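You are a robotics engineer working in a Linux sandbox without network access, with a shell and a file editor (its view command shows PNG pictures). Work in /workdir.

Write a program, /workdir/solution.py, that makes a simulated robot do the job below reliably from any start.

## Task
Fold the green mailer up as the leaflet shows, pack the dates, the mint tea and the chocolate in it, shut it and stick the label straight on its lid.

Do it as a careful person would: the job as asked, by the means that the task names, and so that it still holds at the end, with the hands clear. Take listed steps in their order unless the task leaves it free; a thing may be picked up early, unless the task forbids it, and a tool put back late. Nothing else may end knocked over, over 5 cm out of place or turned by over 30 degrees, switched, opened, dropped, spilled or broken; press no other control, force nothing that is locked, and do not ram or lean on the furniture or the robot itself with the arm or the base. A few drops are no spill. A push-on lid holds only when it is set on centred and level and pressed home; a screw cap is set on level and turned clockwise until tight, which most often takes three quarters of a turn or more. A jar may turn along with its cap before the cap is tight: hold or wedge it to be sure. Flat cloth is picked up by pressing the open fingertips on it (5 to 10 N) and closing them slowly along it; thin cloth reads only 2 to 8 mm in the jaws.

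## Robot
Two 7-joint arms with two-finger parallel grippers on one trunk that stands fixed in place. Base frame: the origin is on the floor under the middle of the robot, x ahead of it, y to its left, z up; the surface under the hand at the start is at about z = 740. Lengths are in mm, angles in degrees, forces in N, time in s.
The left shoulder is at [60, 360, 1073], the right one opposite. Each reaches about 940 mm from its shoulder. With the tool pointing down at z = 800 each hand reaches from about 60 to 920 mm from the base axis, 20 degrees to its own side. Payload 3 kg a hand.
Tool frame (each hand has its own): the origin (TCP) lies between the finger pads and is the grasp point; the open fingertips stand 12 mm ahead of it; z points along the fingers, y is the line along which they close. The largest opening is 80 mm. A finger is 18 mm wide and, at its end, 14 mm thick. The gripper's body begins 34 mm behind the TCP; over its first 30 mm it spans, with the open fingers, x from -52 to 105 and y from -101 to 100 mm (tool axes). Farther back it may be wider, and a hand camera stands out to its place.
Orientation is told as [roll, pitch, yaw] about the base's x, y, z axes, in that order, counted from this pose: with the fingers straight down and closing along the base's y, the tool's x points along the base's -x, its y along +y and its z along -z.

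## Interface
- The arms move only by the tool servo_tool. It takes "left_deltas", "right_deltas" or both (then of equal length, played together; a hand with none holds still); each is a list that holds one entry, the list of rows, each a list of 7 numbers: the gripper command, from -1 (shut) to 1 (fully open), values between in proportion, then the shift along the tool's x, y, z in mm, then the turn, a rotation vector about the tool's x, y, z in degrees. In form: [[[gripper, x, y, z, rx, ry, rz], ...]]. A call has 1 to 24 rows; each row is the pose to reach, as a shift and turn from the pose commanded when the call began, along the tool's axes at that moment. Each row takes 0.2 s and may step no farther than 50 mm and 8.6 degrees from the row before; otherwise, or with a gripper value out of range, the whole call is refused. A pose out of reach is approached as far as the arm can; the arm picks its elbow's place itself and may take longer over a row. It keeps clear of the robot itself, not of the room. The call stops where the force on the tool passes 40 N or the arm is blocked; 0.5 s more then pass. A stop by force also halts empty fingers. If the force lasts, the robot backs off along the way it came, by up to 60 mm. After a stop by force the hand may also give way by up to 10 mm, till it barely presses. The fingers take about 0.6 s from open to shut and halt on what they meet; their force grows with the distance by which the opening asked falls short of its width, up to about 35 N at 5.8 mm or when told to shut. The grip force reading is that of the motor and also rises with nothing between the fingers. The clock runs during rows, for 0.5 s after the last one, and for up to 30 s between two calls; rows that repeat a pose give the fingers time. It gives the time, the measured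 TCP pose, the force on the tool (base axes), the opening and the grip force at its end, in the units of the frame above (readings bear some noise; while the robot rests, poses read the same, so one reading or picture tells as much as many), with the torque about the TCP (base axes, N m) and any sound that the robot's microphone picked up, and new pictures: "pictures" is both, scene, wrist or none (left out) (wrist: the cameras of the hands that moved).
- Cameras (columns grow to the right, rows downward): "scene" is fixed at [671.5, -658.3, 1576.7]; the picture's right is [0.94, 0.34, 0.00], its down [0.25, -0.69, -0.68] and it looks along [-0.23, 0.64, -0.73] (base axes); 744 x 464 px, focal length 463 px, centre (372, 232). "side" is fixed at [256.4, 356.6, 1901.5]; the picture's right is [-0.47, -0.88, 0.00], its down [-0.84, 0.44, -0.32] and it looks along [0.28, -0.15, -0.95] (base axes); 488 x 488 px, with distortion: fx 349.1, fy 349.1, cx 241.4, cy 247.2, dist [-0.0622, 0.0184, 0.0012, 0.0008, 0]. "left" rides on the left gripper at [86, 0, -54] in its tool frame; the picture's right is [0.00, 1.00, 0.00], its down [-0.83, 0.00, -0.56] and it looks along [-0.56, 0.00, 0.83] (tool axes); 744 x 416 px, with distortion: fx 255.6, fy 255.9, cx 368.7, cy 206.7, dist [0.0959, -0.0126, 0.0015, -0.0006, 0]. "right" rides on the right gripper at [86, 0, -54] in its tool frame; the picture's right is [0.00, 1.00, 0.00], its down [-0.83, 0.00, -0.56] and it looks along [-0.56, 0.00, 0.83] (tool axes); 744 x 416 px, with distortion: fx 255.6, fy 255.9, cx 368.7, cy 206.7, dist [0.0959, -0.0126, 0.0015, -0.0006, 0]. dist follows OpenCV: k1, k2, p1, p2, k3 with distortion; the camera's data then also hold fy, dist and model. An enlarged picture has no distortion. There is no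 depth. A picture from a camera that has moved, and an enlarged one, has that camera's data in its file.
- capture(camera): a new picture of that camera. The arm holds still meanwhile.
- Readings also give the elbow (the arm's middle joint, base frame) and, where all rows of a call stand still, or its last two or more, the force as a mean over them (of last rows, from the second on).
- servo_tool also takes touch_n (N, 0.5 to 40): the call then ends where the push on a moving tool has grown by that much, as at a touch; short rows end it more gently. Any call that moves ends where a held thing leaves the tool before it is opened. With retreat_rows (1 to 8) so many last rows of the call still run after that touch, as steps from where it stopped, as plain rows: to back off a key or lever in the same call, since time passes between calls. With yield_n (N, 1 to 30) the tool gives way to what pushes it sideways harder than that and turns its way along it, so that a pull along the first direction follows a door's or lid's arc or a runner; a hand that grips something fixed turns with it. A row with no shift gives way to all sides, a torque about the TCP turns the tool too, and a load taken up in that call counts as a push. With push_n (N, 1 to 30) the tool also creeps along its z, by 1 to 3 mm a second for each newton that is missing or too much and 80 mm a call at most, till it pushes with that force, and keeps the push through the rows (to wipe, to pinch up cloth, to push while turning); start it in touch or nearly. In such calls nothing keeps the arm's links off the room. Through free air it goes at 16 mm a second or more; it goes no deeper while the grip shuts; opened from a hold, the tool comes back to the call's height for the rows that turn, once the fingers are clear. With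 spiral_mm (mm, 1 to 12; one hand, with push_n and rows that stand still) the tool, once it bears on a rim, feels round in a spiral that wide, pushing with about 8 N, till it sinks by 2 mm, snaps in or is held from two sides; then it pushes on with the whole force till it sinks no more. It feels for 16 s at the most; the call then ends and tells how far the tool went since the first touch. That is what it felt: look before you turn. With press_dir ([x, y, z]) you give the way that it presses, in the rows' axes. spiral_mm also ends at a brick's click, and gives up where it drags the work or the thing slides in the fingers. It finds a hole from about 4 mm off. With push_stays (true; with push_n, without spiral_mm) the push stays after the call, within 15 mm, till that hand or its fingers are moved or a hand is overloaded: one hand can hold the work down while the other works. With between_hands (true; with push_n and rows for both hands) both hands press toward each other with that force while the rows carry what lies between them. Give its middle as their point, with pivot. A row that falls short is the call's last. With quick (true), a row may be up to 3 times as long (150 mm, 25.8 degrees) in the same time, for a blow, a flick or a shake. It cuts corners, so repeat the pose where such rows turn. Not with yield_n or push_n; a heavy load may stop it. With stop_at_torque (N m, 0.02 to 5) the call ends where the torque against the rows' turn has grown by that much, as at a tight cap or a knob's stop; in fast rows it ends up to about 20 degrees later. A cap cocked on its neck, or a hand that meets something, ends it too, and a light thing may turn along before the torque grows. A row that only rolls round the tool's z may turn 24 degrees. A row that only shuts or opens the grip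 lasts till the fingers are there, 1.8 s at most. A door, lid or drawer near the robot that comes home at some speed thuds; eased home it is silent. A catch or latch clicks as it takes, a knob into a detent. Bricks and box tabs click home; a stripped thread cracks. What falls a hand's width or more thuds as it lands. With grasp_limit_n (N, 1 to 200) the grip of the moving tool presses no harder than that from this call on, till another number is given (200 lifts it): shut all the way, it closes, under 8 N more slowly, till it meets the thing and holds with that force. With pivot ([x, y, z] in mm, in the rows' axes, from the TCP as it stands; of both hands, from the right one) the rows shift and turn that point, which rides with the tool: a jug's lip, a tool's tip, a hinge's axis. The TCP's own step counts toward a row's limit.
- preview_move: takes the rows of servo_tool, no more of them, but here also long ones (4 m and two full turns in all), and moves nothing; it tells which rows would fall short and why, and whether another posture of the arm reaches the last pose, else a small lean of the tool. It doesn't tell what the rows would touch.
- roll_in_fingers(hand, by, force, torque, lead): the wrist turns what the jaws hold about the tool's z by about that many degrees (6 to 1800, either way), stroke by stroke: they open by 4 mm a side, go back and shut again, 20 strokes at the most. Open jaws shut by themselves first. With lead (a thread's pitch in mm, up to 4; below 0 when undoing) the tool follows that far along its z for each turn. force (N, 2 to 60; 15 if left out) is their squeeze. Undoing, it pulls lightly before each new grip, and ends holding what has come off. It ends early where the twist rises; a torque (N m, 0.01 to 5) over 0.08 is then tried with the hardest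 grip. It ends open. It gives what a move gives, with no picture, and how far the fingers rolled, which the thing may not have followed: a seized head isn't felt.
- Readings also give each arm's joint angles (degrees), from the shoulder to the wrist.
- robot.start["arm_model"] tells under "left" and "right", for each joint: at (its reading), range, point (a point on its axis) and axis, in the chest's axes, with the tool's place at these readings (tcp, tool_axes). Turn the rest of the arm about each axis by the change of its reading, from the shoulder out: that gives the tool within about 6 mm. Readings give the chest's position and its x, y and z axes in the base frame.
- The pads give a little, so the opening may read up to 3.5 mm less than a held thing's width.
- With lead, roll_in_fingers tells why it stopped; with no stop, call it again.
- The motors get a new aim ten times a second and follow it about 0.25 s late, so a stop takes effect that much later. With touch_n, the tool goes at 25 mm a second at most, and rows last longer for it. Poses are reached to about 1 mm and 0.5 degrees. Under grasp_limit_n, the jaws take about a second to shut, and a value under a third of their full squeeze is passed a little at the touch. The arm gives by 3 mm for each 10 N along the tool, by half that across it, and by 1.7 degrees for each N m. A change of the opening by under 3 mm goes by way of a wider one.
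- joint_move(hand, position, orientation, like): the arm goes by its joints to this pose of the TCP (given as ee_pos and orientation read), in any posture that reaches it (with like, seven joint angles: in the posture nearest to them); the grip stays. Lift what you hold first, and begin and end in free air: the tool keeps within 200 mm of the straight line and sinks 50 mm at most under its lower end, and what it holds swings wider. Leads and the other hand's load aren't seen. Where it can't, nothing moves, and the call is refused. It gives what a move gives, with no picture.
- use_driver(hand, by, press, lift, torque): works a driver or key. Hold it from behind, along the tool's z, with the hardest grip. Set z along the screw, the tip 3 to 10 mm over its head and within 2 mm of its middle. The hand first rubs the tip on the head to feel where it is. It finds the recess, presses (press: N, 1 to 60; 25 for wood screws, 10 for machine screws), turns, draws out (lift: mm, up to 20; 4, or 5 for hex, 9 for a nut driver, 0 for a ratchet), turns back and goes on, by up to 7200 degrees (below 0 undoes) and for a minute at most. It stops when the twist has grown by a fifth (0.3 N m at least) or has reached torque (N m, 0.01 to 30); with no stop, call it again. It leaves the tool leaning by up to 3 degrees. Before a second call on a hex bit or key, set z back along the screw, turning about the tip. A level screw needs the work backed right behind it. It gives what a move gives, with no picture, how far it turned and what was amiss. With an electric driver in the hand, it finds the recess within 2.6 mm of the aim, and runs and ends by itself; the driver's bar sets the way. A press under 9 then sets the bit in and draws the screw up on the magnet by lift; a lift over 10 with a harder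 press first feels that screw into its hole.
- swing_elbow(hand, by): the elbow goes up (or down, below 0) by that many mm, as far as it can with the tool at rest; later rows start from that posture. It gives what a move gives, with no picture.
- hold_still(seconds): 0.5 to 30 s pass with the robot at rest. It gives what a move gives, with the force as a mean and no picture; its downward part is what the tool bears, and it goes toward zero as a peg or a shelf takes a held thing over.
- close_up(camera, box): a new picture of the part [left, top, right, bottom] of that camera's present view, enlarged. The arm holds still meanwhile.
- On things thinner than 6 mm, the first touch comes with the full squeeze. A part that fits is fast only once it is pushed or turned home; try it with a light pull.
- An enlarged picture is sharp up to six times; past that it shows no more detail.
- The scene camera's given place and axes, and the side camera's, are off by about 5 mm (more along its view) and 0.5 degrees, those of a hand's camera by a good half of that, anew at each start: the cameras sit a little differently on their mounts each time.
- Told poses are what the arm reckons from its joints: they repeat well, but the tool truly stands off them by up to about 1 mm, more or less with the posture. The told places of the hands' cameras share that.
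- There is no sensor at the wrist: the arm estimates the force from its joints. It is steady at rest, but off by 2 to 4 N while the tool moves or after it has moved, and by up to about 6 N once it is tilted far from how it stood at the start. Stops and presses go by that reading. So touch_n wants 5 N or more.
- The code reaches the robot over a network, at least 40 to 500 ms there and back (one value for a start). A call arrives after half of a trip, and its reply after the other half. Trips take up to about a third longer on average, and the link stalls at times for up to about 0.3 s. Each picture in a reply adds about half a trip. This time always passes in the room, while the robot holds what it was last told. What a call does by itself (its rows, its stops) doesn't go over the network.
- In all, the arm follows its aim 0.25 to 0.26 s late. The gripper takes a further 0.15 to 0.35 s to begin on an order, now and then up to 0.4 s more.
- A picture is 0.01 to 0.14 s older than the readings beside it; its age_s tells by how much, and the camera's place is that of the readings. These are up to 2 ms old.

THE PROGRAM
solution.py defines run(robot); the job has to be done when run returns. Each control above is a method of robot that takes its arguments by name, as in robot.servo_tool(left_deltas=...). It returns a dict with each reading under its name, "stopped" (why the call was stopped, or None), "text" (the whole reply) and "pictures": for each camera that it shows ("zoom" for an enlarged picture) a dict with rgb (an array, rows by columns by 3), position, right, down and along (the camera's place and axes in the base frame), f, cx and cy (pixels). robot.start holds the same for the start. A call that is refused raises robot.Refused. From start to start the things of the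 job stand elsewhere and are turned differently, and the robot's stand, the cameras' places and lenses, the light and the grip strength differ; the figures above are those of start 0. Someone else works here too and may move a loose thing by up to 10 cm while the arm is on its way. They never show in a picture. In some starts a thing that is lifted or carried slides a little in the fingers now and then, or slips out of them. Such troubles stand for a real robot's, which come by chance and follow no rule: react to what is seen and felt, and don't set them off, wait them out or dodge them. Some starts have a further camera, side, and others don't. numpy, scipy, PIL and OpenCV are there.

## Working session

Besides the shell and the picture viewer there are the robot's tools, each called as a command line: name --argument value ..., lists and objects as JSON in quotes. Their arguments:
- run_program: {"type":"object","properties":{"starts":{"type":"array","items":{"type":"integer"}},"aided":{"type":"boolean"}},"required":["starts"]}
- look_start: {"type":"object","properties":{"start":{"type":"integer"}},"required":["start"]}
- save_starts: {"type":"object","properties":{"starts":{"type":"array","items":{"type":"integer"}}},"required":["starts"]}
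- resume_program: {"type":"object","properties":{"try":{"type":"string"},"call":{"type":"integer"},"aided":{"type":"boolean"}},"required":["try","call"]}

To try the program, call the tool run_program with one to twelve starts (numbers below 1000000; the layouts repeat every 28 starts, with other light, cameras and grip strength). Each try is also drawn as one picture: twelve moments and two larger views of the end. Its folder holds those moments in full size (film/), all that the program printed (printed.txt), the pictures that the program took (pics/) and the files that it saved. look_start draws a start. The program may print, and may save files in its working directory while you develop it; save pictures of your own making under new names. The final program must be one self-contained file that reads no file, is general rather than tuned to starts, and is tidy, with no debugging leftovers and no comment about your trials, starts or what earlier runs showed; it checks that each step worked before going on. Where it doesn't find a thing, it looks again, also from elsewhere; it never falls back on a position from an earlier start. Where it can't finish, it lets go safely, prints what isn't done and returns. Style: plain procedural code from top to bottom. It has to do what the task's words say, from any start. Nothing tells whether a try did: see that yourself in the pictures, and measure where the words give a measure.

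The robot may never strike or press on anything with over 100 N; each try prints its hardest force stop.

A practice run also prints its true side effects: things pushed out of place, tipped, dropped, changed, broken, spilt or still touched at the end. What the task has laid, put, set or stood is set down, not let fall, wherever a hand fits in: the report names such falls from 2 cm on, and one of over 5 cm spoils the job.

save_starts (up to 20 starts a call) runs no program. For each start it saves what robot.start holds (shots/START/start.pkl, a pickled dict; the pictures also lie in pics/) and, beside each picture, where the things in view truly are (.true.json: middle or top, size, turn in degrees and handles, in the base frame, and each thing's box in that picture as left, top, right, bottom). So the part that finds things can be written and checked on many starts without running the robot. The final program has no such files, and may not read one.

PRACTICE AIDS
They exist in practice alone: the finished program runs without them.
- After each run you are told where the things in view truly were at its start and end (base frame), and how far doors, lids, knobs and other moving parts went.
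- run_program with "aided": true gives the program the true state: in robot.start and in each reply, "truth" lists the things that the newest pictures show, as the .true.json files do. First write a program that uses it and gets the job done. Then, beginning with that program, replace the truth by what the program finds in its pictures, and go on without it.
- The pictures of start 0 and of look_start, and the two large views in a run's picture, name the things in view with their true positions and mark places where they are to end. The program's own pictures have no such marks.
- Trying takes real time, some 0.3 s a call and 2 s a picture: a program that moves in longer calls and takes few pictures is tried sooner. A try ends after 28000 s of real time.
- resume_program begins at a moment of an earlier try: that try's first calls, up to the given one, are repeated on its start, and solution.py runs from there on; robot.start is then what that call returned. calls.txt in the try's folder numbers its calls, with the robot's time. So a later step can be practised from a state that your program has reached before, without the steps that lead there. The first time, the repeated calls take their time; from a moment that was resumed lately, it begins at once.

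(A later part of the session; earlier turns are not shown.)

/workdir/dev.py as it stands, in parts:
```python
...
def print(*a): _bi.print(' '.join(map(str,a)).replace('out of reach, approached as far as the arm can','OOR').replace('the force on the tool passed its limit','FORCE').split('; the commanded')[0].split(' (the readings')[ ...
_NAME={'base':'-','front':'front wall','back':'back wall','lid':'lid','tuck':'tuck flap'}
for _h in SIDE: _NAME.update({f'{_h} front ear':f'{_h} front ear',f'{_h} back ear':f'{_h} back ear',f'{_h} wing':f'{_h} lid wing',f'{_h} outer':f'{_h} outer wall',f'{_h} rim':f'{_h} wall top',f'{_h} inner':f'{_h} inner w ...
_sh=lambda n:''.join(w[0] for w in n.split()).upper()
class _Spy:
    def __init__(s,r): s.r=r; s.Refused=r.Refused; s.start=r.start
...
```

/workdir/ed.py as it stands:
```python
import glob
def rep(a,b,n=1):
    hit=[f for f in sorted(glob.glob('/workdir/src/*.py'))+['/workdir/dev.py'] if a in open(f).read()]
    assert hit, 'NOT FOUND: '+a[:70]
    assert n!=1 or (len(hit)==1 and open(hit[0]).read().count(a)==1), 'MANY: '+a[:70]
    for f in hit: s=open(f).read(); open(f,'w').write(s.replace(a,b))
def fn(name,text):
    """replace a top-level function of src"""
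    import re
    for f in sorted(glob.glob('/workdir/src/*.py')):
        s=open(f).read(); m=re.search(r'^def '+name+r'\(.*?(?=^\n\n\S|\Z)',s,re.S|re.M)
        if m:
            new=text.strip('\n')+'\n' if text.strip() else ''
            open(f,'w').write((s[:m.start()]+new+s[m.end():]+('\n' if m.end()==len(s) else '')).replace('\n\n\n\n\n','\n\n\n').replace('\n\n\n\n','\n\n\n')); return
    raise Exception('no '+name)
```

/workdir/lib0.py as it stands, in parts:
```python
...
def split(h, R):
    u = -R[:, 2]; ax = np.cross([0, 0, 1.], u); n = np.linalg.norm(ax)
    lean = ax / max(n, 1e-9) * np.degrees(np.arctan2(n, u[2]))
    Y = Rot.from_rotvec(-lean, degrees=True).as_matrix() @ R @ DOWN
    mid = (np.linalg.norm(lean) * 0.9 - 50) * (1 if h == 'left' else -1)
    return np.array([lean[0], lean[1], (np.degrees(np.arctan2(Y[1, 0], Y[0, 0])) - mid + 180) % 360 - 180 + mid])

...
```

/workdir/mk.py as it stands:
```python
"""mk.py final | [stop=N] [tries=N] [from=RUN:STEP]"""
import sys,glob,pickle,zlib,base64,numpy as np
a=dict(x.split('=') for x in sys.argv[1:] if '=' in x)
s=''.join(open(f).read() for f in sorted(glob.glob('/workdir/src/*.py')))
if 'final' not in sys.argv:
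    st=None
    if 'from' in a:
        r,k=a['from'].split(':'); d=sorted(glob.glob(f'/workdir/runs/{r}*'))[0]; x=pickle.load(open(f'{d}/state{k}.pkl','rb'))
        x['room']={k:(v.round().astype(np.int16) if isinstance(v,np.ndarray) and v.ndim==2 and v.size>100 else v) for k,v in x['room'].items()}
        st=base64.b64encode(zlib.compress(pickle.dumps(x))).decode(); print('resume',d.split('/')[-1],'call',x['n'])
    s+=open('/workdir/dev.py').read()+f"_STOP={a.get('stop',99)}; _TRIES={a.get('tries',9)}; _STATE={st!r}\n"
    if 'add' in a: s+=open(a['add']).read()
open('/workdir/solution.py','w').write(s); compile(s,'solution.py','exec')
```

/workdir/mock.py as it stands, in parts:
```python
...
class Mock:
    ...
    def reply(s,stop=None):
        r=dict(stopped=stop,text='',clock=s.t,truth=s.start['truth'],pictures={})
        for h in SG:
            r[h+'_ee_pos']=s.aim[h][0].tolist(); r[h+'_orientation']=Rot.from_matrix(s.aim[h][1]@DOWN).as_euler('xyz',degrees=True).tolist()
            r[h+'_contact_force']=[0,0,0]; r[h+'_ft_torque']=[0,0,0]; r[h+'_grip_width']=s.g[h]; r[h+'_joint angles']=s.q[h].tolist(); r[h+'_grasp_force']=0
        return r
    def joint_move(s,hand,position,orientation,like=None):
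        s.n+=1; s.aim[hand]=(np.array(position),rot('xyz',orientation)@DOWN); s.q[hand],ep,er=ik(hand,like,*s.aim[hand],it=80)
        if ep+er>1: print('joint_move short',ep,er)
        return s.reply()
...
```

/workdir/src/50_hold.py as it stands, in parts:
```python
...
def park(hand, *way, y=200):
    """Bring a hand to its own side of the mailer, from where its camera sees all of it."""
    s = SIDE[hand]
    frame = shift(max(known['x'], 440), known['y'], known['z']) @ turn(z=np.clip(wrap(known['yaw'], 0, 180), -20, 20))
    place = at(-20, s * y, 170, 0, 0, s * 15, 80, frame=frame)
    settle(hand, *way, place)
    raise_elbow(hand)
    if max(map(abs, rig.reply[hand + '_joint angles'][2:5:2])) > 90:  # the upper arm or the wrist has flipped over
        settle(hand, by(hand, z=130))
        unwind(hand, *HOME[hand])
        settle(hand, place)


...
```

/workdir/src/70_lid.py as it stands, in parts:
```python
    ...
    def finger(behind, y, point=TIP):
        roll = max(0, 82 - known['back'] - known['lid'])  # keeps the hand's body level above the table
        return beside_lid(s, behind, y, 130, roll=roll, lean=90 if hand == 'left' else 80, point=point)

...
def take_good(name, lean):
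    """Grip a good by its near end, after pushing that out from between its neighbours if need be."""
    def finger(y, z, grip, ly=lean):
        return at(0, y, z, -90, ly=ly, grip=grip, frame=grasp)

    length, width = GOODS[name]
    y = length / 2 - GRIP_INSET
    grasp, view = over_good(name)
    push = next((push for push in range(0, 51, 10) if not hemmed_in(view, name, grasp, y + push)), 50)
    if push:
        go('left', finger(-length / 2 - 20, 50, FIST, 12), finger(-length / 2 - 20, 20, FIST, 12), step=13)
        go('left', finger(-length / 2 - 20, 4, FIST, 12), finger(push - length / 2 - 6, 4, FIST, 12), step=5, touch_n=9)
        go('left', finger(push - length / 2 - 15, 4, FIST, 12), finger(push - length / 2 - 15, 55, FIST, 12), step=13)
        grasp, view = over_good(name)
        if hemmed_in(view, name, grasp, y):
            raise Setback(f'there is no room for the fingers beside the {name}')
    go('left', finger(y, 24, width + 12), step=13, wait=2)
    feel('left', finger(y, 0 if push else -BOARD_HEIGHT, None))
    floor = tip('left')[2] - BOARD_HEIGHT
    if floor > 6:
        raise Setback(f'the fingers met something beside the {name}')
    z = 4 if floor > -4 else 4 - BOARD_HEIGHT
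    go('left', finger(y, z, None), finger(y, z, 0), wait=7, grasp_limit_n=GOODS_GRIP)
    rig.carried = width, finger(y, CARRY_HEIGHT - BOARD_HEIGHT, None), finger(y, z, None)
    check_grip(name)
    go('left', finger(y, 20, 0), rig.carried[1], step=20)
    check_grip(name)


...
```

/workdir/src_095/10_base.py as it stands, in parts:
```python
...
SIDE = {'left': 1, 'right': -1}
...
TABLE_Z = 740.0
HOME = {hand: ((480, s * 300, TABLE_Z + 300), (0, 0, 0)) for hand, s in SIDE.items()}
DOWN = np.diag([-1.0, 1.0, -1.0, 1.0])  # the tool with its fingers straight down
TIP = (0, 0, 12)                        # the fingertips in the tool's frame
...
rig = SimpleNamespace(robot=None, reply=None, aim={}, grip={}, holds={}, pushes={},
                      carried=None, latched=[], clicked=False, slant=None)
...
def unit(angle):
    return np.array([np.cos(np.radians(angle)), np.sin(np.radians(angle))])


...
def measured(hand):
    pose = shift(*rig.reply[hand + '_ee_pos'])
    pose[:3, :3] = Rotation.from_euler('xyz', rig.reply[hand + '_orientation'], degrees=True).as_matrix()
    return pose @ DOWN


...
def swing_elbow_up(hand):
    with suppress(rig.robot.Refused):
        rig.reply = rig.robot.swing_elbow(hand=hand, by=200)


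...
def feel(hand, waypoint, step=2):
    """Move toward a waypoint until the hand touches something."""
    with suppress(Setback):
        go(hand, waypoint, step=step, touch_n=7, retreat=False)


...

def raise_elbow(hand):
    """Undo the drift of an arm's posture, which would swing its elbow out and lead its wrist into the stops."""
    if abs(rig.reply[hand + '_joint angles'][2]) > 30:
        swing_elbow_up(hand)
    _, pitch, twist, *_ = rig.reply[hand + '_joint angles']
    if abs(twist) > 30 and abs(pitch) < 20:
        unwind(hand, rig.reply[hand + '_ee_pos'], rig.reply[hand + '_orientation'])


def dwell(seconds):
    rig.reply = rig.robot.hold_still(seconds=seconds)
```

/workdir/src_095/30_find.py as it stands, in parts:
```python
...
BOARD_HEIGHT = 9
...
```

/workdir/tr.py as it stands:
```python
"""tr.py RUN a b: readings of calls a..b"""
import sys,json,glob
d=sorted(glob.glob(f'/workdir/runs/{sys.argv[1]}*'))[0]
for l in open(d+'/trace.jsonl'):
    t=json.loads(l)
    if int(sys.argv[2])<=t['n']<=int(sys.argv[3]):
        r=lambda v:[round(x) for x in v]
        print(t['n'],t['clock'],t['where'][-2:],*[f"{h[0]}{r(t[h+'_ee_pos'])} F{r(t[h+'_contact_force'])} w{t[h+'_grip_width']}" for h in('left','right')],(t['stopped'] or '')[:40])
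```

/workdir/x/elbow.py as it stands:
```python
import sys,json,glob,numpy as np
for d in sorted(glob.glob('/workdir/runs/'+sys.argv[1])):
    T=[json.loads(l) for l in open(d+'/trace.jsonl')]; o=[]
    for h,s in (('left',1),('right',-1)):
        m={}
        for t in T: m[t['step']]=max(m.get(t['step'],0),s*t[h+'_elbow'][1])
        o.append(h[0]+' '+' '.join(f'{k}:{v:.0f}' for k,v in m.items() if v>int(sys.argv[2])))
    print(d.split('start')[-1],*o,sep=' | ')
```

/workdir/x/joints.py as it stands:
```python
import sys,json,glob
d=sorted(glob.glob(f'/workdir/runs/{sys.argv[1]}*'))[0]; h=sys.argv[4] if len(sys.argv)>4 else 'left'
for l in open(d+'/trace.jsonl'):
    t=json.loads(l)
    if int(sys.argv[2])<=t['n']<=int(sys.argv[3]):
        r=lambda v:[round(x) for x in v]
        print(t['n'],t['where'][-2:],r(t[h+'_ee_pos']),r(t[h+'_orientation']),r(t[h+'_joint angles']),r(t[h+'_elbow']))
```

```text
truly, at the start (base frame, mm): green mailer middle [644.0, 0.0, 741.0], turned 94.0 degrees; dates middle [421.0, 379.0, 757.0], turned 121.0 degrees; green mailer inside top [640.0, 0.0, 743.0], turned 94.0 degrees; mint tea middle [494.0, 422.0, 757.0], turned 121.0 degrees; chocolate middle [567.0, 465.0, 757.0], turned 121.0 degrees; label middle [514.0, -340.0, 815.0], turned -64.0 degrees; green mailer left lid wing middle [479.0, -130.0, 741.0], turned to 0.0 degrees (shut 90.0, open 0.0); green mailer lid middle [470.0, -12.0, 741.0], turned to -0.0 degrees (shut 90.0, open 0.0); green mailer left back ear middle [566.0, -128.0, 741.0], turned to 0.0 degrees (shut 90.0, open 0.0); green mailer back wall middle [556.0, -6.0, 741.0], turned to -0.0 degrees (shut 90.0, open 0.0); green mailer tuck flap middle [387.0, -18.0, 741.0], turned to -0.0 degrees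 (shut 90.0, open 0.0); beige work board middle [494.0, 422.0, 744.0], turned 121.0 degrees; green mailer right lid wing middle [463.0, 107.0, 741.0], turned to 0.0 degrees (shut 90.0, open 0.0); green mailer left outer wall middle [654.0, -139.0, 741.0], turned to -0.0 degrees (shut 90.0, open 0.0); green mailer right back ear middle [549.0, 117.0, 741.0], turned to 0.0 degrees (shut 90.0, open 0.0); green mailer left wall top middle [657.0, -179.0, 741.0], turned to 0.0 degrees (shut 90.0, open 0.0)
truly, at the end (base frame, mm): green mailer middle [470.0, 25.0, 741.0], turned -91.0 degrees; dates middle [475.0, 28.0, 751.0], turned 89.0 degrees; green mailer inside top [474.0, 25.0, 743.0], turned -91.0 degrees; mint tea middle [476.0, 26.0, 767.0], turned 89.0 degrees; chocolate middle [476.0, 23.0, 783.0], turned 89.0 degrees; label middle [470.0, 10.0, 814.0], turned -91.0 degrees; green mailer left wall top middle [472.0, 125.0, 815.0], turned to 84.6 degrees (shut 90.0, open 0.0); green mailer right wall top middle [468.0, -75.0, 814.0], turned to 94.3 degrees (shut 90.0, open 0.0); green mailer right outer wall middle [468.0, -78.0, 778.0], turned to 89.7 degrees (shut 90.0, open 0.0); green mailer left outer wall middle [472.0, 129.0, 778.0], turned to 89.7 degrees (shut 90.0, open 0.0); green mailer right front ear middle [436.0, -74.0, 778.0], turned to 89.4 degrees (shut 90.0, open 0.0); green mailer left front ear middle [440.0, 126.0, 778.0], turned to 89.4 degrees (shut 90.0, open 0.0); green mailer right lid wing middle [471.0, -65.0, 785.0], turned to 94.2 degrees (shut 90.0, open 0.0); green mailer left lid wing middle [474.0, 115.0, 786.0], turned to 95.6 degrees (shut 90.0, open 0.0); green mailer left inner wall middle [472.0, 122.0, 780.0], turned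 to 94.8 degrees (shut 90.0, open 0.0); green mailer right inner wall middle [468.0, -71.0, 778.0], turned to 85.1 degrees (shut 90.0, open 0.0)
truly, parts that move: green mailer left lid wing turns from 90 (shut) to 0 (open) degrees: 0 at the start, -9 to 162.4 on the way, 95.6 at the end; green mailer lid turns from 90 (shut) to 0 (open) degrees: -0 at the start, -93.7 to 94.8 on the way, 91.6 at the end; green mailer left back ear turns from 90 (shut) to 0 (open) degrees: 0 at the start, -27 to 149.8 on the way, 89.5 at the end; green mailer back wall turns from 90 (shut) to 0 (open) degrees: -0 at the start, -0 to 147.5 on the way, 91.1 at the end; green mailer tuck flap turns from 90 (shut) to 0 (open) degrees: -0 at the start, -0 to 99.7 on the way, 87.9 at the end; green mailer right lid wing turns from 90 (shut) to 0 (open) degrees: 0 at the start, 0 to 160.6 on the way, 94.2 at the end; green mailer left outer wall turns from 90 (shut) to 0 (open) degrees: -0 at the start, -0.1 to 90.3 on the way, 89.7 at the end; green mailer right back ear turns from 90 (shut) to 0 (open) degrees: 0 at the start, -27 to 146.6 on the way, 89.5 at the end

start 281471: the program ran to its end; ended at 971 s after 490 calls; force stops 0; side effects: none; picture: runs/097_start281471/film.png
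truly, at the start (base frame, mm): green mailer middle [561.0, 7.0, 741.0], turned -66.0 degrees; dates middle [596.0, 366.0, 757.0], turned -89.0 degrees; green mailer inside top [564.0, 8.0, 743.0], turned -66.0 degrees; mint tea middle [511.0, 365.0, 757.0], turned -89.0 degrees; chocolate middle [426.0, 364.0, 757.0], turned -89.0 degrees; label middle [480.0, -450.0, 815.0], turned -71.0 degrees; beige work board middle [511.0, 365.0, 744.0], turned -89.0 degrees; green mailer right inner wall middle [650.0, -193.0, 741.0], turned to 0.0 degrees (shut 90.0, open 0.0); green mailer right wall top middle [634.0, -158.0, 741.0], turned to 0.0 degrees (shut 90.0, open 0.0); green mailer right outer wall middle [618.0, -121.0, 741.0], turned to -0.0 degrees (shut 90.0, open 0.0); green mailer right front ear middle [532.0, -141.0, 741.0], turned to -0.0 degrees (shut 90.0, open 0.0); green mailer left inner wall middle [472.0, 206.0, 741.0], turned to 0.0 degrees (shut 90.0, open 0.0); green mailer right back ear middle [690.0, -70.0, 741.0], turned to 0.0 degrees (shut 90.0, open 0.0); green mailer left wall top middle [487.0, 171.0, 741.0], turned to 0.0 degrees (shut 90.0, open 0.0); green mailer left back ear middle [590.0, 154.0, 741.0], turned to 0.0 degrees (shut 90.0, open 0.0); green mailer left lid wing middle [671.0, 186.0, 741.0], turned to 0.0 degrees (shut 90.0, open 0.0)
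truly, at the end (base frame, mm): green mailer middle [470.0, 44.0, 741.0], turned -91.0 degrees; dates middle [474.0, 47.0, 751.0], turned -92.0 degrees; green mailer inside top [474.0, 44.0, 743.0], turned -91.0 degrees; mint tea middle [475.0, 45.0, 767.0], turned -91.0 degrees; chocolate middle [475.0, 45.0, 783.0], turned -91.0 degrees; label middle [469.0, 28.0, 814.0], turned -91.0 degrees; green mailer right wall top middle [467.0, -56.0, 814.0], turned to 94.5 degrees (shut 90.0, open 0.0); green mailer left wall top middle [472.0, 145.0, 815.0], turned to 85.6 degrees (shut 90.0, open 0.0); green mailer right outer wall middle [467.0, -59.0, 778.0], turned to 89.7 degrees (shut 90.0, open 0.0); green mailer left outer wall middle [472.0, 148.0, 778.0], turned to 89.6 degrees (shut 90.0, open 0.0); green mailer right front ear middle [436.0, -55.0, 778.0], turned to 89.4 degrees (shut 90.0, open 0.0); green mailer left front ear middle [440.0, 145.0, 778.0], turned to 89.4 degrees (shut 90.0, open 0.0); green mailer right lid wing middle [470.0, -46.0, 785.0], turned to 94.1 degrees (shut 90.0, open 0.0); green mailer left lid wing middle [474.0, 134.0, 785.0], turned to 94.7 degrees (shut 90.0, open 0.0); green mailer right inner wall middle [467.0, -52.0, 778.0], turned to 84.9 degrees (shut 90.0, open 0.0); green mailer left inner wall middle [472.0, 141.0, 779.0], turned to 93.8 degrees (shut 90.0, open 0.0)
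truly, parts that move: green mailer right inner wall turns from 90 (shut) to 0 (open) degrees: 0 at the start, 0 to 109.4 on the way, 84.9 at the end; green mailer right wall top turns from 90 (shut) to 0 (open) degrees: 0 at the start, 0 to 95 on the way, 94.5 at the end; green mailer right outer wall turns from 90 (shut) to 0 (open) degrees: -0 at the start, -0 to 90.4 on the way, 89.7 at the end; green mailer right front ear turns from 90 (shut) to 0 (open) degrees: -0 at the start, -14.8 to 149.5 on the way, 89.4 at the end; green mailer left inner wall turns from 90 (shut) to 0 (open) degrees: 0 at the start, -0.1 to 109.3 on the way, 93.8 at the end; green mailer right back ear turns from 90 (shut) to 0 (open) degrees: 0 at the start, -27.8 to 147.4 on the way, 89.5 at the end; green mailer left wall top turns from 90 (shut) to 0 (open) degrees: 0 at the start, -0.6 to 91.8 on the way, 85.6 at the end; green mailer left back ear turns from 90 (shut) to 0 (open) degrees: 0 at the start, -27.8 to 147.3 on the way, 89.5 at the end

start 298820: the program ran to its end; ended at 1188 s after 532 calls; force stops 0; side effects: none; picture: runs/097_start298820/film.png
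truly, at the start (base frame, mm): green mailer middle [580.0, -25.0, 741.0], turned -110.0 degrees; dates middle [539.0, 414.0, 757.0], turned 74.0 degrees; green mailer inside top [584.0, -26.0, 743.0], turned -110.0 degrees; mint tea middle [621.0, 390.0, 757.0], turned 74.0 degrees; chocolate middle [703.0, 367.0, 757.0], turned 74.0 degrees; label middle [573.0, -372.0, 815.0], turned -103.0 degrees; green mailer right back ear middle [619.0, -170.0, 741.0], turned to 0.0 degrees (shut 90.0, open 0.0); green mailer right lid wing middle [702.0, -196.0, 741.0], turned to 0.0 degrees (shut 90.0, open 0.0); green mailer back wall middle [663.0, -55.0, 741.0], turned to -0.0 degrees (shut 90.0, open 0.0); green mailer lid middle [744.0, -85.0, 741.0], turned to -0.0 degrees (shut 90.0, open 0.0); green mailer right outer wall middle [532.0, -156.0, 741.0], turned to -0.0 degrees (shut 90.0, open 0.0); green mailer right wall top middle [518.0, -194.0, 741.0], turned to 0.0 degrees (shut 90.0, open 0.0); green mailer tuck flap middle [822.0, -114.0, 741.0], turned to -0.0 degrees (shut 90.0, open 0.0); green mailer right inner wall middle [505.0, -230.0, 741.0], turned to 0.0 degrees (shut 90.0, open 0.0); label feeder middle [620.0, -384.0, 777.0], turned -103.0 degrees; green mailer right front ear middle [457.0, -110.0, 741.0], turned to -0.0 degrees (shut 90.0, open 0.0)
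truly, at the end (base frame, mm): green mailer middle [528.0, 31.0, 741.0], turned -90.0 degrees; green mailer inside top [532.0, 31.0, 743.0], turned -90.0 degrees; chocolate middle [532.0, 30.0, 783.0], turned 90.0 degrees; label middle [527.0, 15.0, 814.0], turned -89.0 degrees; green mailer right wall top middle [527.0, -69.0, 815.0], turned to 87.7 degrees (shut 90.0, open 0.0); green mailer left wall top middle [528.0, 131.0, 815.0], turned to 84.9 degrees (shut 90.0, open 0.0); green mailer right outer wall middle [527.0, -72.0, 778.0], turned to 89.6 degrees (shut 90.0, open 0.0); green mailer left outer wall middle [528.0, 135.0, 778.0], turned to 89.6 degrees (shut 90.0, open 0.0); green mailer right front ear middle [494.0, -69.0, 779.0], turned to 89.4 degrees (shut 90.0, open 0.0); green mailer left front ear middle [495.0, 131.0, 779.0], turned to 89.4 degrees (shut 90.0, open 0.0); green mailer right lid wing middle [530.0, -59.0, 785.0], turned to 94.5 degrees (shut 90.0, open 0.0); green mailer right inner wall middle [527.0, -65.0, 779.0], turned to 91.7 degrees (shut 90.0, open 0.0); green mailer left lid wing middle [531.0, 121.0, 786.0], turned to 94.9 degrees (shut 90.0, open 0.0); green mailer left inner wall middle [528.0, 128.0, 779.0], turned to 94.5 degrees (shut 90.0, open 0.0); green mailer right back ear middle [555.0, -69.0, 776.0], turned to 89.5 degrees (shut 90.0, open 0.0); green mailer left back ear middle [556.0, 131.0, 776.0], turned to 89.5 degrees (shut 90.0, open 0.0)
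truly, parts that move: green mailer right back ear turns from 90 (shut) to 0 (open) degrees: 0 at the start, -27.8 to 145 on the way, 89.5 at the end; green mailer right lid wing turns from 90 (shut) to 0 (open) degrees: 0 at the start, -0.1 to 160.9 on the way, 94.5 at the end; green mailer back wall turns from 90 (shut) to 0 (open) degrees: -0 at the start, -0 to 148.2 on the way, 91.1 at the end; green mailer lid turns from 90 (shut) to 0 (open) degrees: -0 at the start, -93.9 to 94.5 on the way, 91.6 at the end; green mailer right outer wall turns from 90 (shut) to 0 (open) degrees: -0 at the start, -0 to 90.4 on the way, 89.6 at the end; green mailer right wall top turns from 90 (shut) to 0 (open) degrees: 0 at the start, -0.1 to 95.2 on the way, 87.7 at the end; green mailer tuck flap turns from 90 (shut) to 0 (open) degrees: -0 at the start, -2 to 98.6 on the way, 87.9 at the end; green mailer right inner wall turns from 90 (shut) to 0 (open) degrees: 0 at the start, 0 to 110.6 on the way, 91.7 at the end

start 385322: the program ran to its end; ended at 1200 s after 499 calls; force stops 0; side effects: none; picture: runs/097_start385322/film.png
truly, at the start (base frame, mm): green mailer middle [539.0, -32.0, 741.0], turned -76.0 degrees; dates middle [529.0, 437.0, 757.0], turned 36.0 degrees; green mailer inside top [543.0, -31.0, 743.0], turned -76.0 degrees; mint tea middle [579.0, 369.0, 757.0], turned 36.0 degrees; chocolate middle [630.0, 300.0, 757.0], turned 36.0 degrees; label middle [573.0, -436.0, 815.0], turned -73.0 degrees; green mailer right outer wall middle [574.0, -168.0, 741.0], turned to -0.0 degrees (shut 90.0, open 0.0); green mailer right front ear middle [486.0, -173.0, 741.0], turned to -0.0 degrees (shut 90.0, open 0.0);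 green mailer front wall middle [454.0, -54.0, 741.0], turned to -0.0 degrees (shut 90.0, open 0.0); green mailer left inner wall middle [485.0, 180.0, 741.0], turned to 0.0 degrees (shut 90.0, open 0.0); green mailer right back ear middle [653.0, -130.0, 741.0], turned to 0.0 degrees (shut 90.0, open 0.0); green mailer right wall top middle [584.0, -206.0, 741.0], turned to 0.0 degrees (shut 90.0, open 0.0); green mailer back wall middle [624.0, -10.0, 741.0], turned to -0.0 degrees (shut 90.0, open 0.0); beige work board middle [579.0, 369.0, 744.0], turned 36.0 degrees; green mailer right inner wall middle [593.0, -244.0, 741.0], turned to 0.0 degrees (shut 90.0, open 0.0); green mailer left wall top middle [494.0, 142.0, 741.0], turned to 0.0 degrees (shut 90.0, open 0.0)
truly, at the end (base frame, mm): green mailer middle [527.0, -52.0, 741.0], turned -90.0 degrees; dates middle [530.0, -51.0, 751.0], turned -91.0 degrees; green mailer inside top [531.0, -52.0, 743.0], turned -90.0 degrees; mint tea middle [532.0, -53.0, 767.0], turned -89.0 degrees; chocolate middle [532.0, -54.0, 783.0], turned -90.0 degrees; label middle [529.0, -68.0, 814.0], turned -89.0 degrees; green mailer left wall top middle [527.0, 48.0, 815.0], turned to 85.5 degrees (shut 90.0, open 0.0); green mailer right wall top middle [526.0, -152.0, 814.0], turned to 94.3 degrees (shut 90.0, open 0.0); green mailer left outer wall middle [528.0, 52.0, 778.0], turned to 89.6 degrees (shut 90.0, open 0.0); green mailer right outer wall middle [526.0, -155.0, 778.0], turned to 89.7 degrees (shut 90.0, open 0.0); green mailer left front ear middle [496.0, 48.0, 778.0], turned to 89.4 degrees (shut 90.0, open 0.0); green mailer left lid wing middle [530.0, 38.0, 785.0], turned to 94.0 degrees (shut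 90.0, open 0.0); green mailer right front ear middle [494.0, -152.0, 778.0], turned to 89.4 degrees (shut 90.0, open 0.0); green mailer left inner wall middle [527.0, 45.0, 779.0], turned to 93.9 degrees (shut 90.0, open 0.0); green mailer right lid wing middle [529.0, -142.0, 785.0], turned to 94.4 degrees (shut 90.0, open 0.0); green mailer right inner wall middle [526.0, -148.0, 778.0], turned to 85.1 degrees (shut 90.0, open 0.0)
truly, parts that move: green mailer right outer wall turns from 90 (shut) to 0 (open) degrees: -0 at the start, -0 to 90.3 on the way, 89.7 at the end; green mailer right front ear turns from 90 (shut) to 0 (open) degrees: -0 at the start, -14.4 to 147.2 on the way, 89.4 at the end; green mailer front wall turns from 90 (shut) to 0 (open) degrees: -0 at the start, -0 to 143.3 on the way, 84.8 at the end; green mailer left inner wall turns from 90 (shut) to 0 (open) degrees: 0 at the start, -0.1 to 110.4 on the way, 93.9 at the end; green mailer right back ear turns from 90 (shut) to 0 (open) degrees: 0 at the start, -27.8 to 148 on the way, 89.5 at the end; green mailer right wall top turns from 90 (shut) to 0 (open) degrees: 0 at the start, -0.2 to 94.5 on the way, 94.3 at the end; green mailer back wall turns from 90 (shut) to 0 (open) degrees: -0 at the start, -0 to 148 on the way, 91.1 at the end; green mailer right inner wall turns from 90 (shut) to 0 (open) degrees: 0 at the start, -0.1 to 109.9 on the way, 85.1 at the end
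```

```bash
cd /workdir && cp -r src src_097; grep -E "^Setback|blocked|FORCE|Not done" runs/097*/log.txt | cut -c14-190; python3 x/elbow.py '097*' 480 | grep : ; grep -c "folded, packed" runs/097*/log.txt | cut -d: -f2 | tr '\n' ' '
```

```text
t100559/log.txt:  ![26] ['raise_front_wall:987', 'lift_by_edge:962'] stopped in row 10 (left hand): FORCE at 40 N
t100559/log.txt:Setback in raising the front wall: stopped in row 10 (left hand): FORCE at 40 N
t418900/log.txt:Setback in packing the chocolate: stopped in row 12 (left hand): the held thing left the tool
t605256/log.txt:Setback in packing the dates: stopped in row 7 (left hand): the held thing left the tool
t605256/log.txt:  ![382] ['pack:1443', 'take_good:1378', 'feel:241'] stopped in row 17 (left hand): FORCE at 40 N
t754292/log.txt:  ![26] ['raise_front_wall:987', 'lift_by_edge:961'] stopped in row 12 (right hand): FORCE at 40 N
t754292/log.txt:Setback in raising the front wall: stopped in row 12 (right hand): FORCE at 40 N
t845622/log.txt:  ![362] ['pack:1443', 'take_good:1368', 'over_good:1342', 'raise_elbow:274', 'unwind:263'] stopped (left hand): the arm was blocked (forearm on something outsid
699878 | l 15:515 17:483 | r 
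845622 | l 18:576 | r 
1 1 1 1 1 1 1 1 1 1 1 1 
```

```bash
cd /workdir && python3 tr.py 097_start605256 372 386 | cut -c1-150; sed -n '/^#17/,/^#18/p' runs/097_start605256/log.txt | cut -c1-170; python3 x/joints.py 097_start845622 340 368 | cut -c1-170; grep blocked runs/097_start845622/log.txt; grep '"n": 362,' runs/097_start845622/trace.jsonl | python3 -c "import json,sys; print(json.loads(sys.stdin.read())['stopped'])"
```

```text
372 787.2 ['hold_side_wall:931', 'keep_pushing:256'] l[404, 221, 922] F[-1, -1, -1] w79.7 r[443, -92, 828] F[-4, -3, 23] w58.1 
375 791.5 ['set_right:1413', 'look_into_box:1397'] l[429, 56, 921] F[0, -2, 0] w79.7 r[444, -92, 828] F[-5, -1, 25] w58.1 
377 795.5 ['take_good:1368', 'over_good:1340'] l[415, 200, 891] F[-1, -1, -1] w79.7 r[444, -92, 828] F[-2, -2, 25] w58.1 
379 798.0 ['take_good:1368', 'over_good:1340'] l[407, 234, 816] F[0, -1, -1] w79.7 r[444, -92, 828] F[-2, -2, 26] w58.1 
381 800.4 ['pack:1443', 'take_good:1377'] l[401, 258, 784] F[0, -2, -2] w56.6 r[444, -92, 828] F[-3, -2, 25] w58.1 
382 804.5 ['take_good:1378', 'feel:241'] l[402, 259, 755] F[0, 0, -2] w56.6 r[444, -92, 828] F[0, -1, 5] w57.9 stopped in row 17 (left hand): the forc
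383 808.2 ['pack:1443', 'take_good:1383'] l[400, 258, 754] F[-1, -1, -1] w42.2 r[444, -92, 828] F[-2, -1, 3] w57.9 
384 810.8 ['pack:1443', 'take_good:1386'] l[400, 258, 893] F[-1, -1, -5] w42.2 r[444, -92, 828] F[-1, -2, 5] w57.9 
385 812.1 ['pack:1444'] l[422, 239, 893] F[-1, 0, -2] w42.2 r[444, -92, 828] F[0, -3, 4] w57.9 
386 815.7 ['pack:1445', 'approach:816'] l[437, 56, 893] F[-1, 0, -3] w42.2 r[444, -92, 828] F[1, -2, 4] w57.9 
#17 [342] t=731 packing the dates
  ![348] ['pack:1443', 'take_good:1378', 'feel:241'] stopped in row 14 (left hand): the force on the tool changed by as much as was asked
  ![354] ['pack:1445', 'approach:816'] stopped in row 7 (left hand): the held thing left the tool
Setback in packing the dates: stopped in row 7 (left hand): the held thing left the tool
  ![360] ['clear_away:1748', 'clear_away:1643', 'let_go:809', 'park:786', 'raise_elbow:271', 'swing_elbow_up:169'] ['left hand OOR: row 1']
  [365] v93 q.97(443) (435,18,4) err(0.2,0.5,-0.5) RI=90/85
  [368] v95 q.96(360) (436,16,4) err(1.3,-0.6,-0.3) RI=90/85
  [374] v97 q.97(326) (436,16,4) err(1.4,-0.6,-0.3) RI=90/85
  dates v98 err [6.7, -31.4, 2.7, 1.0]
  dates v99 err [-1.1, 2.4, 8.7, 1.0]
  dates v100 err [-2.4, 7.6, 8.7, 1.0]
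  ![382] ['pack:1443', 'take_good:1378', 'feel:241'] stopped in row 17 (left hand): FORCE at 40 N
  [388] v102 q.86(175) (438,16,4) err(1.5,0.2,-0.4) RI=90/85
#18 [395] t=828 packing the mint tea
341 ['take_good:1368', 'over_good:1340'] [476, 364, 891] [0, 0, 58] [-24, -3, 23, 153, 2, 29, 56] [129, 354, 1392]
343 ['take_good:1368', 'over_good:1340'] [478, 365, 816] [0, 0, 58] [-22, 12, 18, 152, -13, 17, 66] [201, 388, 1366]
345 ['pack:1443', 'take_good:1377'] [468, 348, 784] [0, -16, 58] [19, 18, -21, 151, -61, 8, 118] [232, 332, 1349]
346 ['take_good:1378', 'feel:241'] [468, 349, 763] [0, -16, 58] [32, 25, -32, 150, -54, 1, 115] [250, 295, 1331]
347 ['pack:1443', 'take_good:1383'] [468, 348, 765] [0, -16, 58] [34, 25, -34, 150, -55, 1, 116] [248, 290, 1331]
348 ['pack:1443', 'take_good:1386'] [467, 347, 893] [0, -16, 58] [38, -6, -37, 157, -44, 26, 98] [116, 379, 1394]
349 ['pack:1444'] [491, 190, 893] [0, -16, -91] [54, 4, -34, 146, 36, 30, -101] [150, 314, 1384]
350 ['pack:1445', 'approach:816'] [489, 8, 892] [0, 0, -91] [75, 20, -36, 126, 18, 39, -64] [150, 207, 1347]
353 ['pack:1447'] [489, 10, 852] [0, 0, -92] [72, 25, -32, 125, 22, 35, -68] [164, 186, 1330]
354 ['pack:1448'] [490, 10, 789] [0, 0, -92] [68, 33, -26, 124, 30, 29, -73] [183, 156, 1296]
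355 ['pack:1451'] [489, 10, 788] [0, 0, -92] [67, 33, -26, 124, 30, 29, -73] [184, 157, 1296]
356 ['pack:1452'] [489, 10, 852] [0, 0, -92] [71, 25, -31, 126, 22, 35, -68] [164, 189, 1331]
357 ['set_right:1413', 'look_into_box:1397'] [482, 9, 921] [0, 22, -91] [82, 25, -41, 115, -1, 61, -49] [138, 180, 1334]
360 ['take_good:1368', 'over_good:1340'] [579, 361, 891] [0, 0, -122] [48, 18, -47, 133, 21, 37, -137] [204, 290, 1358]
361 ['raise_elbow:271', 'swing_elbow_up:169'] [579, 360, 891] [0, 0, -122] [38, 15, -37, 133, 15, 36, -133] [204, 310, 1362]
362 ['raise_elbow:274', 'unwind:263'] [572, 336, 880] [-4, -3, -122] [-71, 50, 77, 126, -57, 62, -82] [219, 576, 1259]
364 ['mind_left_elbow:176', 'swing_elbow_up:169'] [572, 336, 881] [-4, -3, -122] [-36, 18, 38, 131, -16, 42, -108] [217, 412, 1355]
365 ['take_good:1368', 'over_good:1340'] [577, 362, 817] [0, 0, -122] [-32, 25, 29, 133, -26, 27, -104] [250, 430, 1329]
366 ['take_good:1368', 'over_good:1340'] [577, 362, 817] [0, 0, -122] [-32, 25, 29, 133, -26, 27, -104] [250, 430, 1329]
368 ['pack:1443', 'take_good:1377'] [582, 372, 784] [0, -7, -122] [-36, 32, 31, 128, -22, 30, -111] [270, 461, 1302]
  ![362] ['pack:1443', 'take_good:1368', 'over_good:1342', 'raise_elbow:274', 'unwind:263'] stopped (left hand): the arm was blocked (forearm on something outside)
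stopped (left hand): the arm was blocked (forearm on something outside); the commanded pose is now the measured one
```

```bash
cd /workdir && python3 - <<'E'
exec(open('ed.py').read())
fn('unwind','''
def unwind(hand, position, orientation, posture):
    """Go to a pose by the joints, if there is a way."""
    with suppress(rig.robot.Refused):
        rig.reply = rig.robot.joint_move(hand=hand, position=list(position), orientation=list(orientation), like=posture)
        rig.aim[hand] = measured(hand)


def go_home(hand):
    """Bring an arm into its plain posture, high above the table."""
    unwind(hand, (480, SIDE[hand] * 300, TABLE_Z + 300), (0, 0, 0), [8, -15, 0, 143, 0, 52, 0])
''')
fn('raise_elbow','''
def raise_elbow(hand):
    """Undo the drift of an arm's posture, which would swing its elbow out and lead its wrist into the stops."""
    if abs(rig.reply[hand + '_joint angles'][2]) > 30:
        swing_elbow_up(hand)
    heading, pitch, twist, *others = rig.reply[hand + '_joint angles']
    if abs(twist) > 30 and abs(pitch) < 20:
        unwind(hand, rig.reply[hand + '_ee_pos'], rig.reply[hand + '_orientation'],
               [heading + twist, pitch * unit(twist)[0], 0, *others])
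''')
rep("unwind(hand, *HOME[hand])","go_home(hand)",2)
rep("HOME = {hand: ((480, s * 300, TABLE_Z + 300), (0, 0, 0)) for hand, s in SIDE.items()}\n","")
rep("feel('left', finger(y, 0 if push else -BOARD_HEIGHT, None))","feel('left', finger(y, 0 if push else 3.5 - BOARD_HEIGHT, None))")
rep("z = 4 if floor > -4 else 4 - BOARD_HEIGHT","z = 4 if floor > -3 else 4 - BOARD_HEIGHT  # the good lies on the board, or beside it")
E
python3 - <<'E'
import json,glob,numpy as np
r=lambda v:[round(x) for x in v]
F=[];n=0
for d in sorted(glob.glob('/workdir/runs/09[27]_*')):
    T=[json.loads(l) for l in open(d+'/trace.jsonl')]
    for t,u in zip(T,T[1:]):
        if u['where'] and u['where'][-1].startswith('unwind'):
            for h in('left','right'):
                if max(abs(np.subtract(t[h+'_joint angles'],u[h+'_joint angles'])))>3:
                    n+=1
                    if n%3==0 or abs(u[h+'_joint angles'][2])>35: print(d[-6:],u['step'],h[0],r(t[h+'_joint angles']),r(u[h+'_joint angles']))
        if u['where'] and u['where'][-1].startswith('feel') and 'take_good' in u['where'][-2]:
            F.append((u['step'],u['left_ee_pos'][2]-761,int((u['stopped'] or 'a b c 99').split()[3])))
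F=np.array(F)
for s in(17,18,19): print(s,np.sort(F[F[:,0]==s,1]).round(1).tolist(),np.unique(F[F[:,0]==s,2],return_counts=True))
E
```

```text
170061 15 l [-22, -7, 36, 151, 33, 36, -13] [11, -6, 2, 152, 27, 34, -9]
229343 6 r [-146, 16, 161, 162, 19, 29, 2] [29, -15, -13, 162, 23, 30, -1]
347577 5 r [-138, 16, 151, 161, 14, 30, 3] [31, -15, -16, 161, 21, 30, -2]
348495 11 r [-14, -4, 54, 149, 32, 25, 22] [20, -2, 20, 150, 27, 24, 25]
358706 17 l [-34, -2, 41, 145, 25, 40, -24] [-12, -1, 19, 145, 24, 40, -23]
543990 22 l [-53, 20, 81, 137, 165, -32, -130] [20, -19, 8, 167, 33, 26, 10]
828606 22 r [70, -1, -40, 148, 25, 24, 21] [44, -1, -13, 148, 27, 25, 20]
100559 18 l [28, 6, -35, 143, 6, 32, 30] [21, 6, -28, 143, 4, 32, 31]
298820 11 r [-2, 8, 31, 137, 18, 30, 13] [4, 8, 24, 137, 20, 31, 12]
418900 11 r [-9, 4, 38, 142, 21, 28, 15] [3, 4, 25, 141, 23, 29, 14]
605256 21 l [-10, -17, 32, 161, 42, 35, -10] [18, -15, 2, 162, 29, 30, -1]
734701 11 r [-4, -9, 35, 154, 37, 31, -1] [33, -8, -3, 155, 27, 28, 6]
754292 12 r [-4, -1, 43, 148, 28, 25, 20] [25, -1, 14, 148, 27, 24, 21]
t82345 12 r [-9, -3, 34, 148, 31, 31, -1] [21, -2, 4, 148, 28, 31, 0]
845622 18 l [38, 15, -37, 133, 15, 36, -133] [-71, 50, 77, 126, -57, 62, -82]
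17 [-6.4, -6.4, 1.7, 1.8, 1.9, 2.0, 2.1, 2.1, 2.2, 2.2, 2.2, 2.2, 2.3, 2.3, 2.3, 2.4, 2.4, 2.4, 2.4, 2.4, 2.5, 2.7, 2.8, 2.8, 3.0, 3.2] (array([13., 14., 15., 17.]), array([13, 10,  1,  2]))
18 [0.9, 0.9, 0.9, 1.0, 1.0, 1.1, 1.1, 1.2, 1.2, 1.2, 1.3, 1.3, 1.4, 1.4, 1.4, 1.4, 1.4, 1.5, 1.5, 1.5, 1.5, 1.5, 1.9, 1.9] (array([14., 15.]), array([13, 11]))
19 [-8.7, -0.3, 0.0, 0.0, 0.0, 0.0, 0.1, 0.1, 0.1, 0.2, 0.2, 0.2, 0.2, 0.3, 0.3, 0.3, 0.3, 0.4, 0.4, 0.4, 0.5, 0.6, 0.7, 0.7, 0.8, 1.0] (array([14., 15., 99.]), array([ 2, 23,  1]))
```

```bash
cd /workdir && python3 mk.py final && python3 -m py_compile solution.py && wc solution.py && python3 -m pyflakes solution.py; diff -r src src_097; python3 -c "
import random
random.seed(98)
print([28*random.randrange(2000,35000)+l for l in (22,14,6,3,9,19,12)])"; ls runs | sed 's/.*start//' | sort -n | uniq | tr '\n' ' '
```

```text
 1678 10275 77633 solution.py
diff -r src/10_base.py src_097/10_base.py
17a18
> HOME = {hand: ((480, s * 300, TABLE_Z + 300), (0, 0, 0)) for hand, s in SIDE.items()}
259,260c260,261
< def unwind(hand, position, orientation, posture):
<     """Go to a pose by the joints, if there is a way."""
---
> def unwind(hand, position, orientation):
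>     """Go to a pose with the arm in its plain posture, if there is a way."""
262c263,264
<         rig.reply = rig.robot.joint_move(hand=hand, position=list(position), orientation=list(orientation), like=posture)
---
>         rig.reply = rig.robot.joint_move(hand=hand, position=list(position), orientation=list(orientation),
>                                          like=[-SIDE[hand] * 10, 0, 0, 140, 0, 45, 0])
266,270d267
< def go_home(hand):
<     """Bring an arm into its plain posture, high above the table."""
<     unwind(hand, (480, SIDE[hand] * 300, TABLE_Z + 300), (0, 0, 0), [8, -15, 0, 143, 0, 52, 0])
< 
< 
275c272
<     heading, pitch, twist, *others = rig.reply[hand + '_joint angles']
---
>     _, pitch, twist, *_ = rig.reply[hand + '_joint angles']
277,278c274
<         unwind(hand, rig.reply[hand + '_ee_pos'], rig.reply[hand + '_orientation'],
<                [heading + twist, pitch * unit(twist)[0], 0, *others])
---
>         unwind(hand, rig.reply[hand + '_ee_pos'], rig.reply[hand + '_orientation'])
diff -r src/50_hold.py src_097/50_hold.py
18c18
<         go_home(hand)
---
>         unwind(hand, *HOME[hand])
diff -r src/70_lid.py src_097/70_lid.py
149c149
<     feel('left', finger(y, 0 if push else 3.5 - BOARD_HEIGHT, None))
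---
>     feel('left', finger(y, 0 if push else -BOARD_HEIGHT, None))
153c153
<     z = 4 if floor > -3 else 4 - BOARD_HEIGHT  # the good lies on the board, or beside it
---
>     z = 4 if floor > -4 else 4 - BOARD_HEIGHT
diff -r src/90_run.py src_097/90_run.py
46c46
<                 go_home(hand)
---
>                 unwind(hand, *HOME[hand])
[709990, 135058, 702610, 823343, 163753, 924579, 573284]
0 1 2 3 4 5 6 7 8 9 10 11 12 13 14 15 16 17 18 19 20 21 24 25 28 29 33 41 47 49 50 51 52 53 54 55 48429 56009 82345 97964 100559 102614 103844 135847 170061 192325 199206 209267 210539 226096 229343 236045 259559 281471 290616 298820 347123 347577 348495 352088 358706 372314 385322 394750 400774 406553 418900 429739 455264 459806 471522 500976 503141 521762 524951 541780 543990 556662 605256 617469 618693 624510 660691 672825 677027 679299 680047 685028 690412 699878 706207 707167 716409 725677 734496 734701 735991 737018 739159 754292 774604 774961 783825 794109 828606 845622 857234 863530 863607 884090 896566 898214 910088 917955 921212 938697 952156 975414 
python3.13: No module named pyflakes
```

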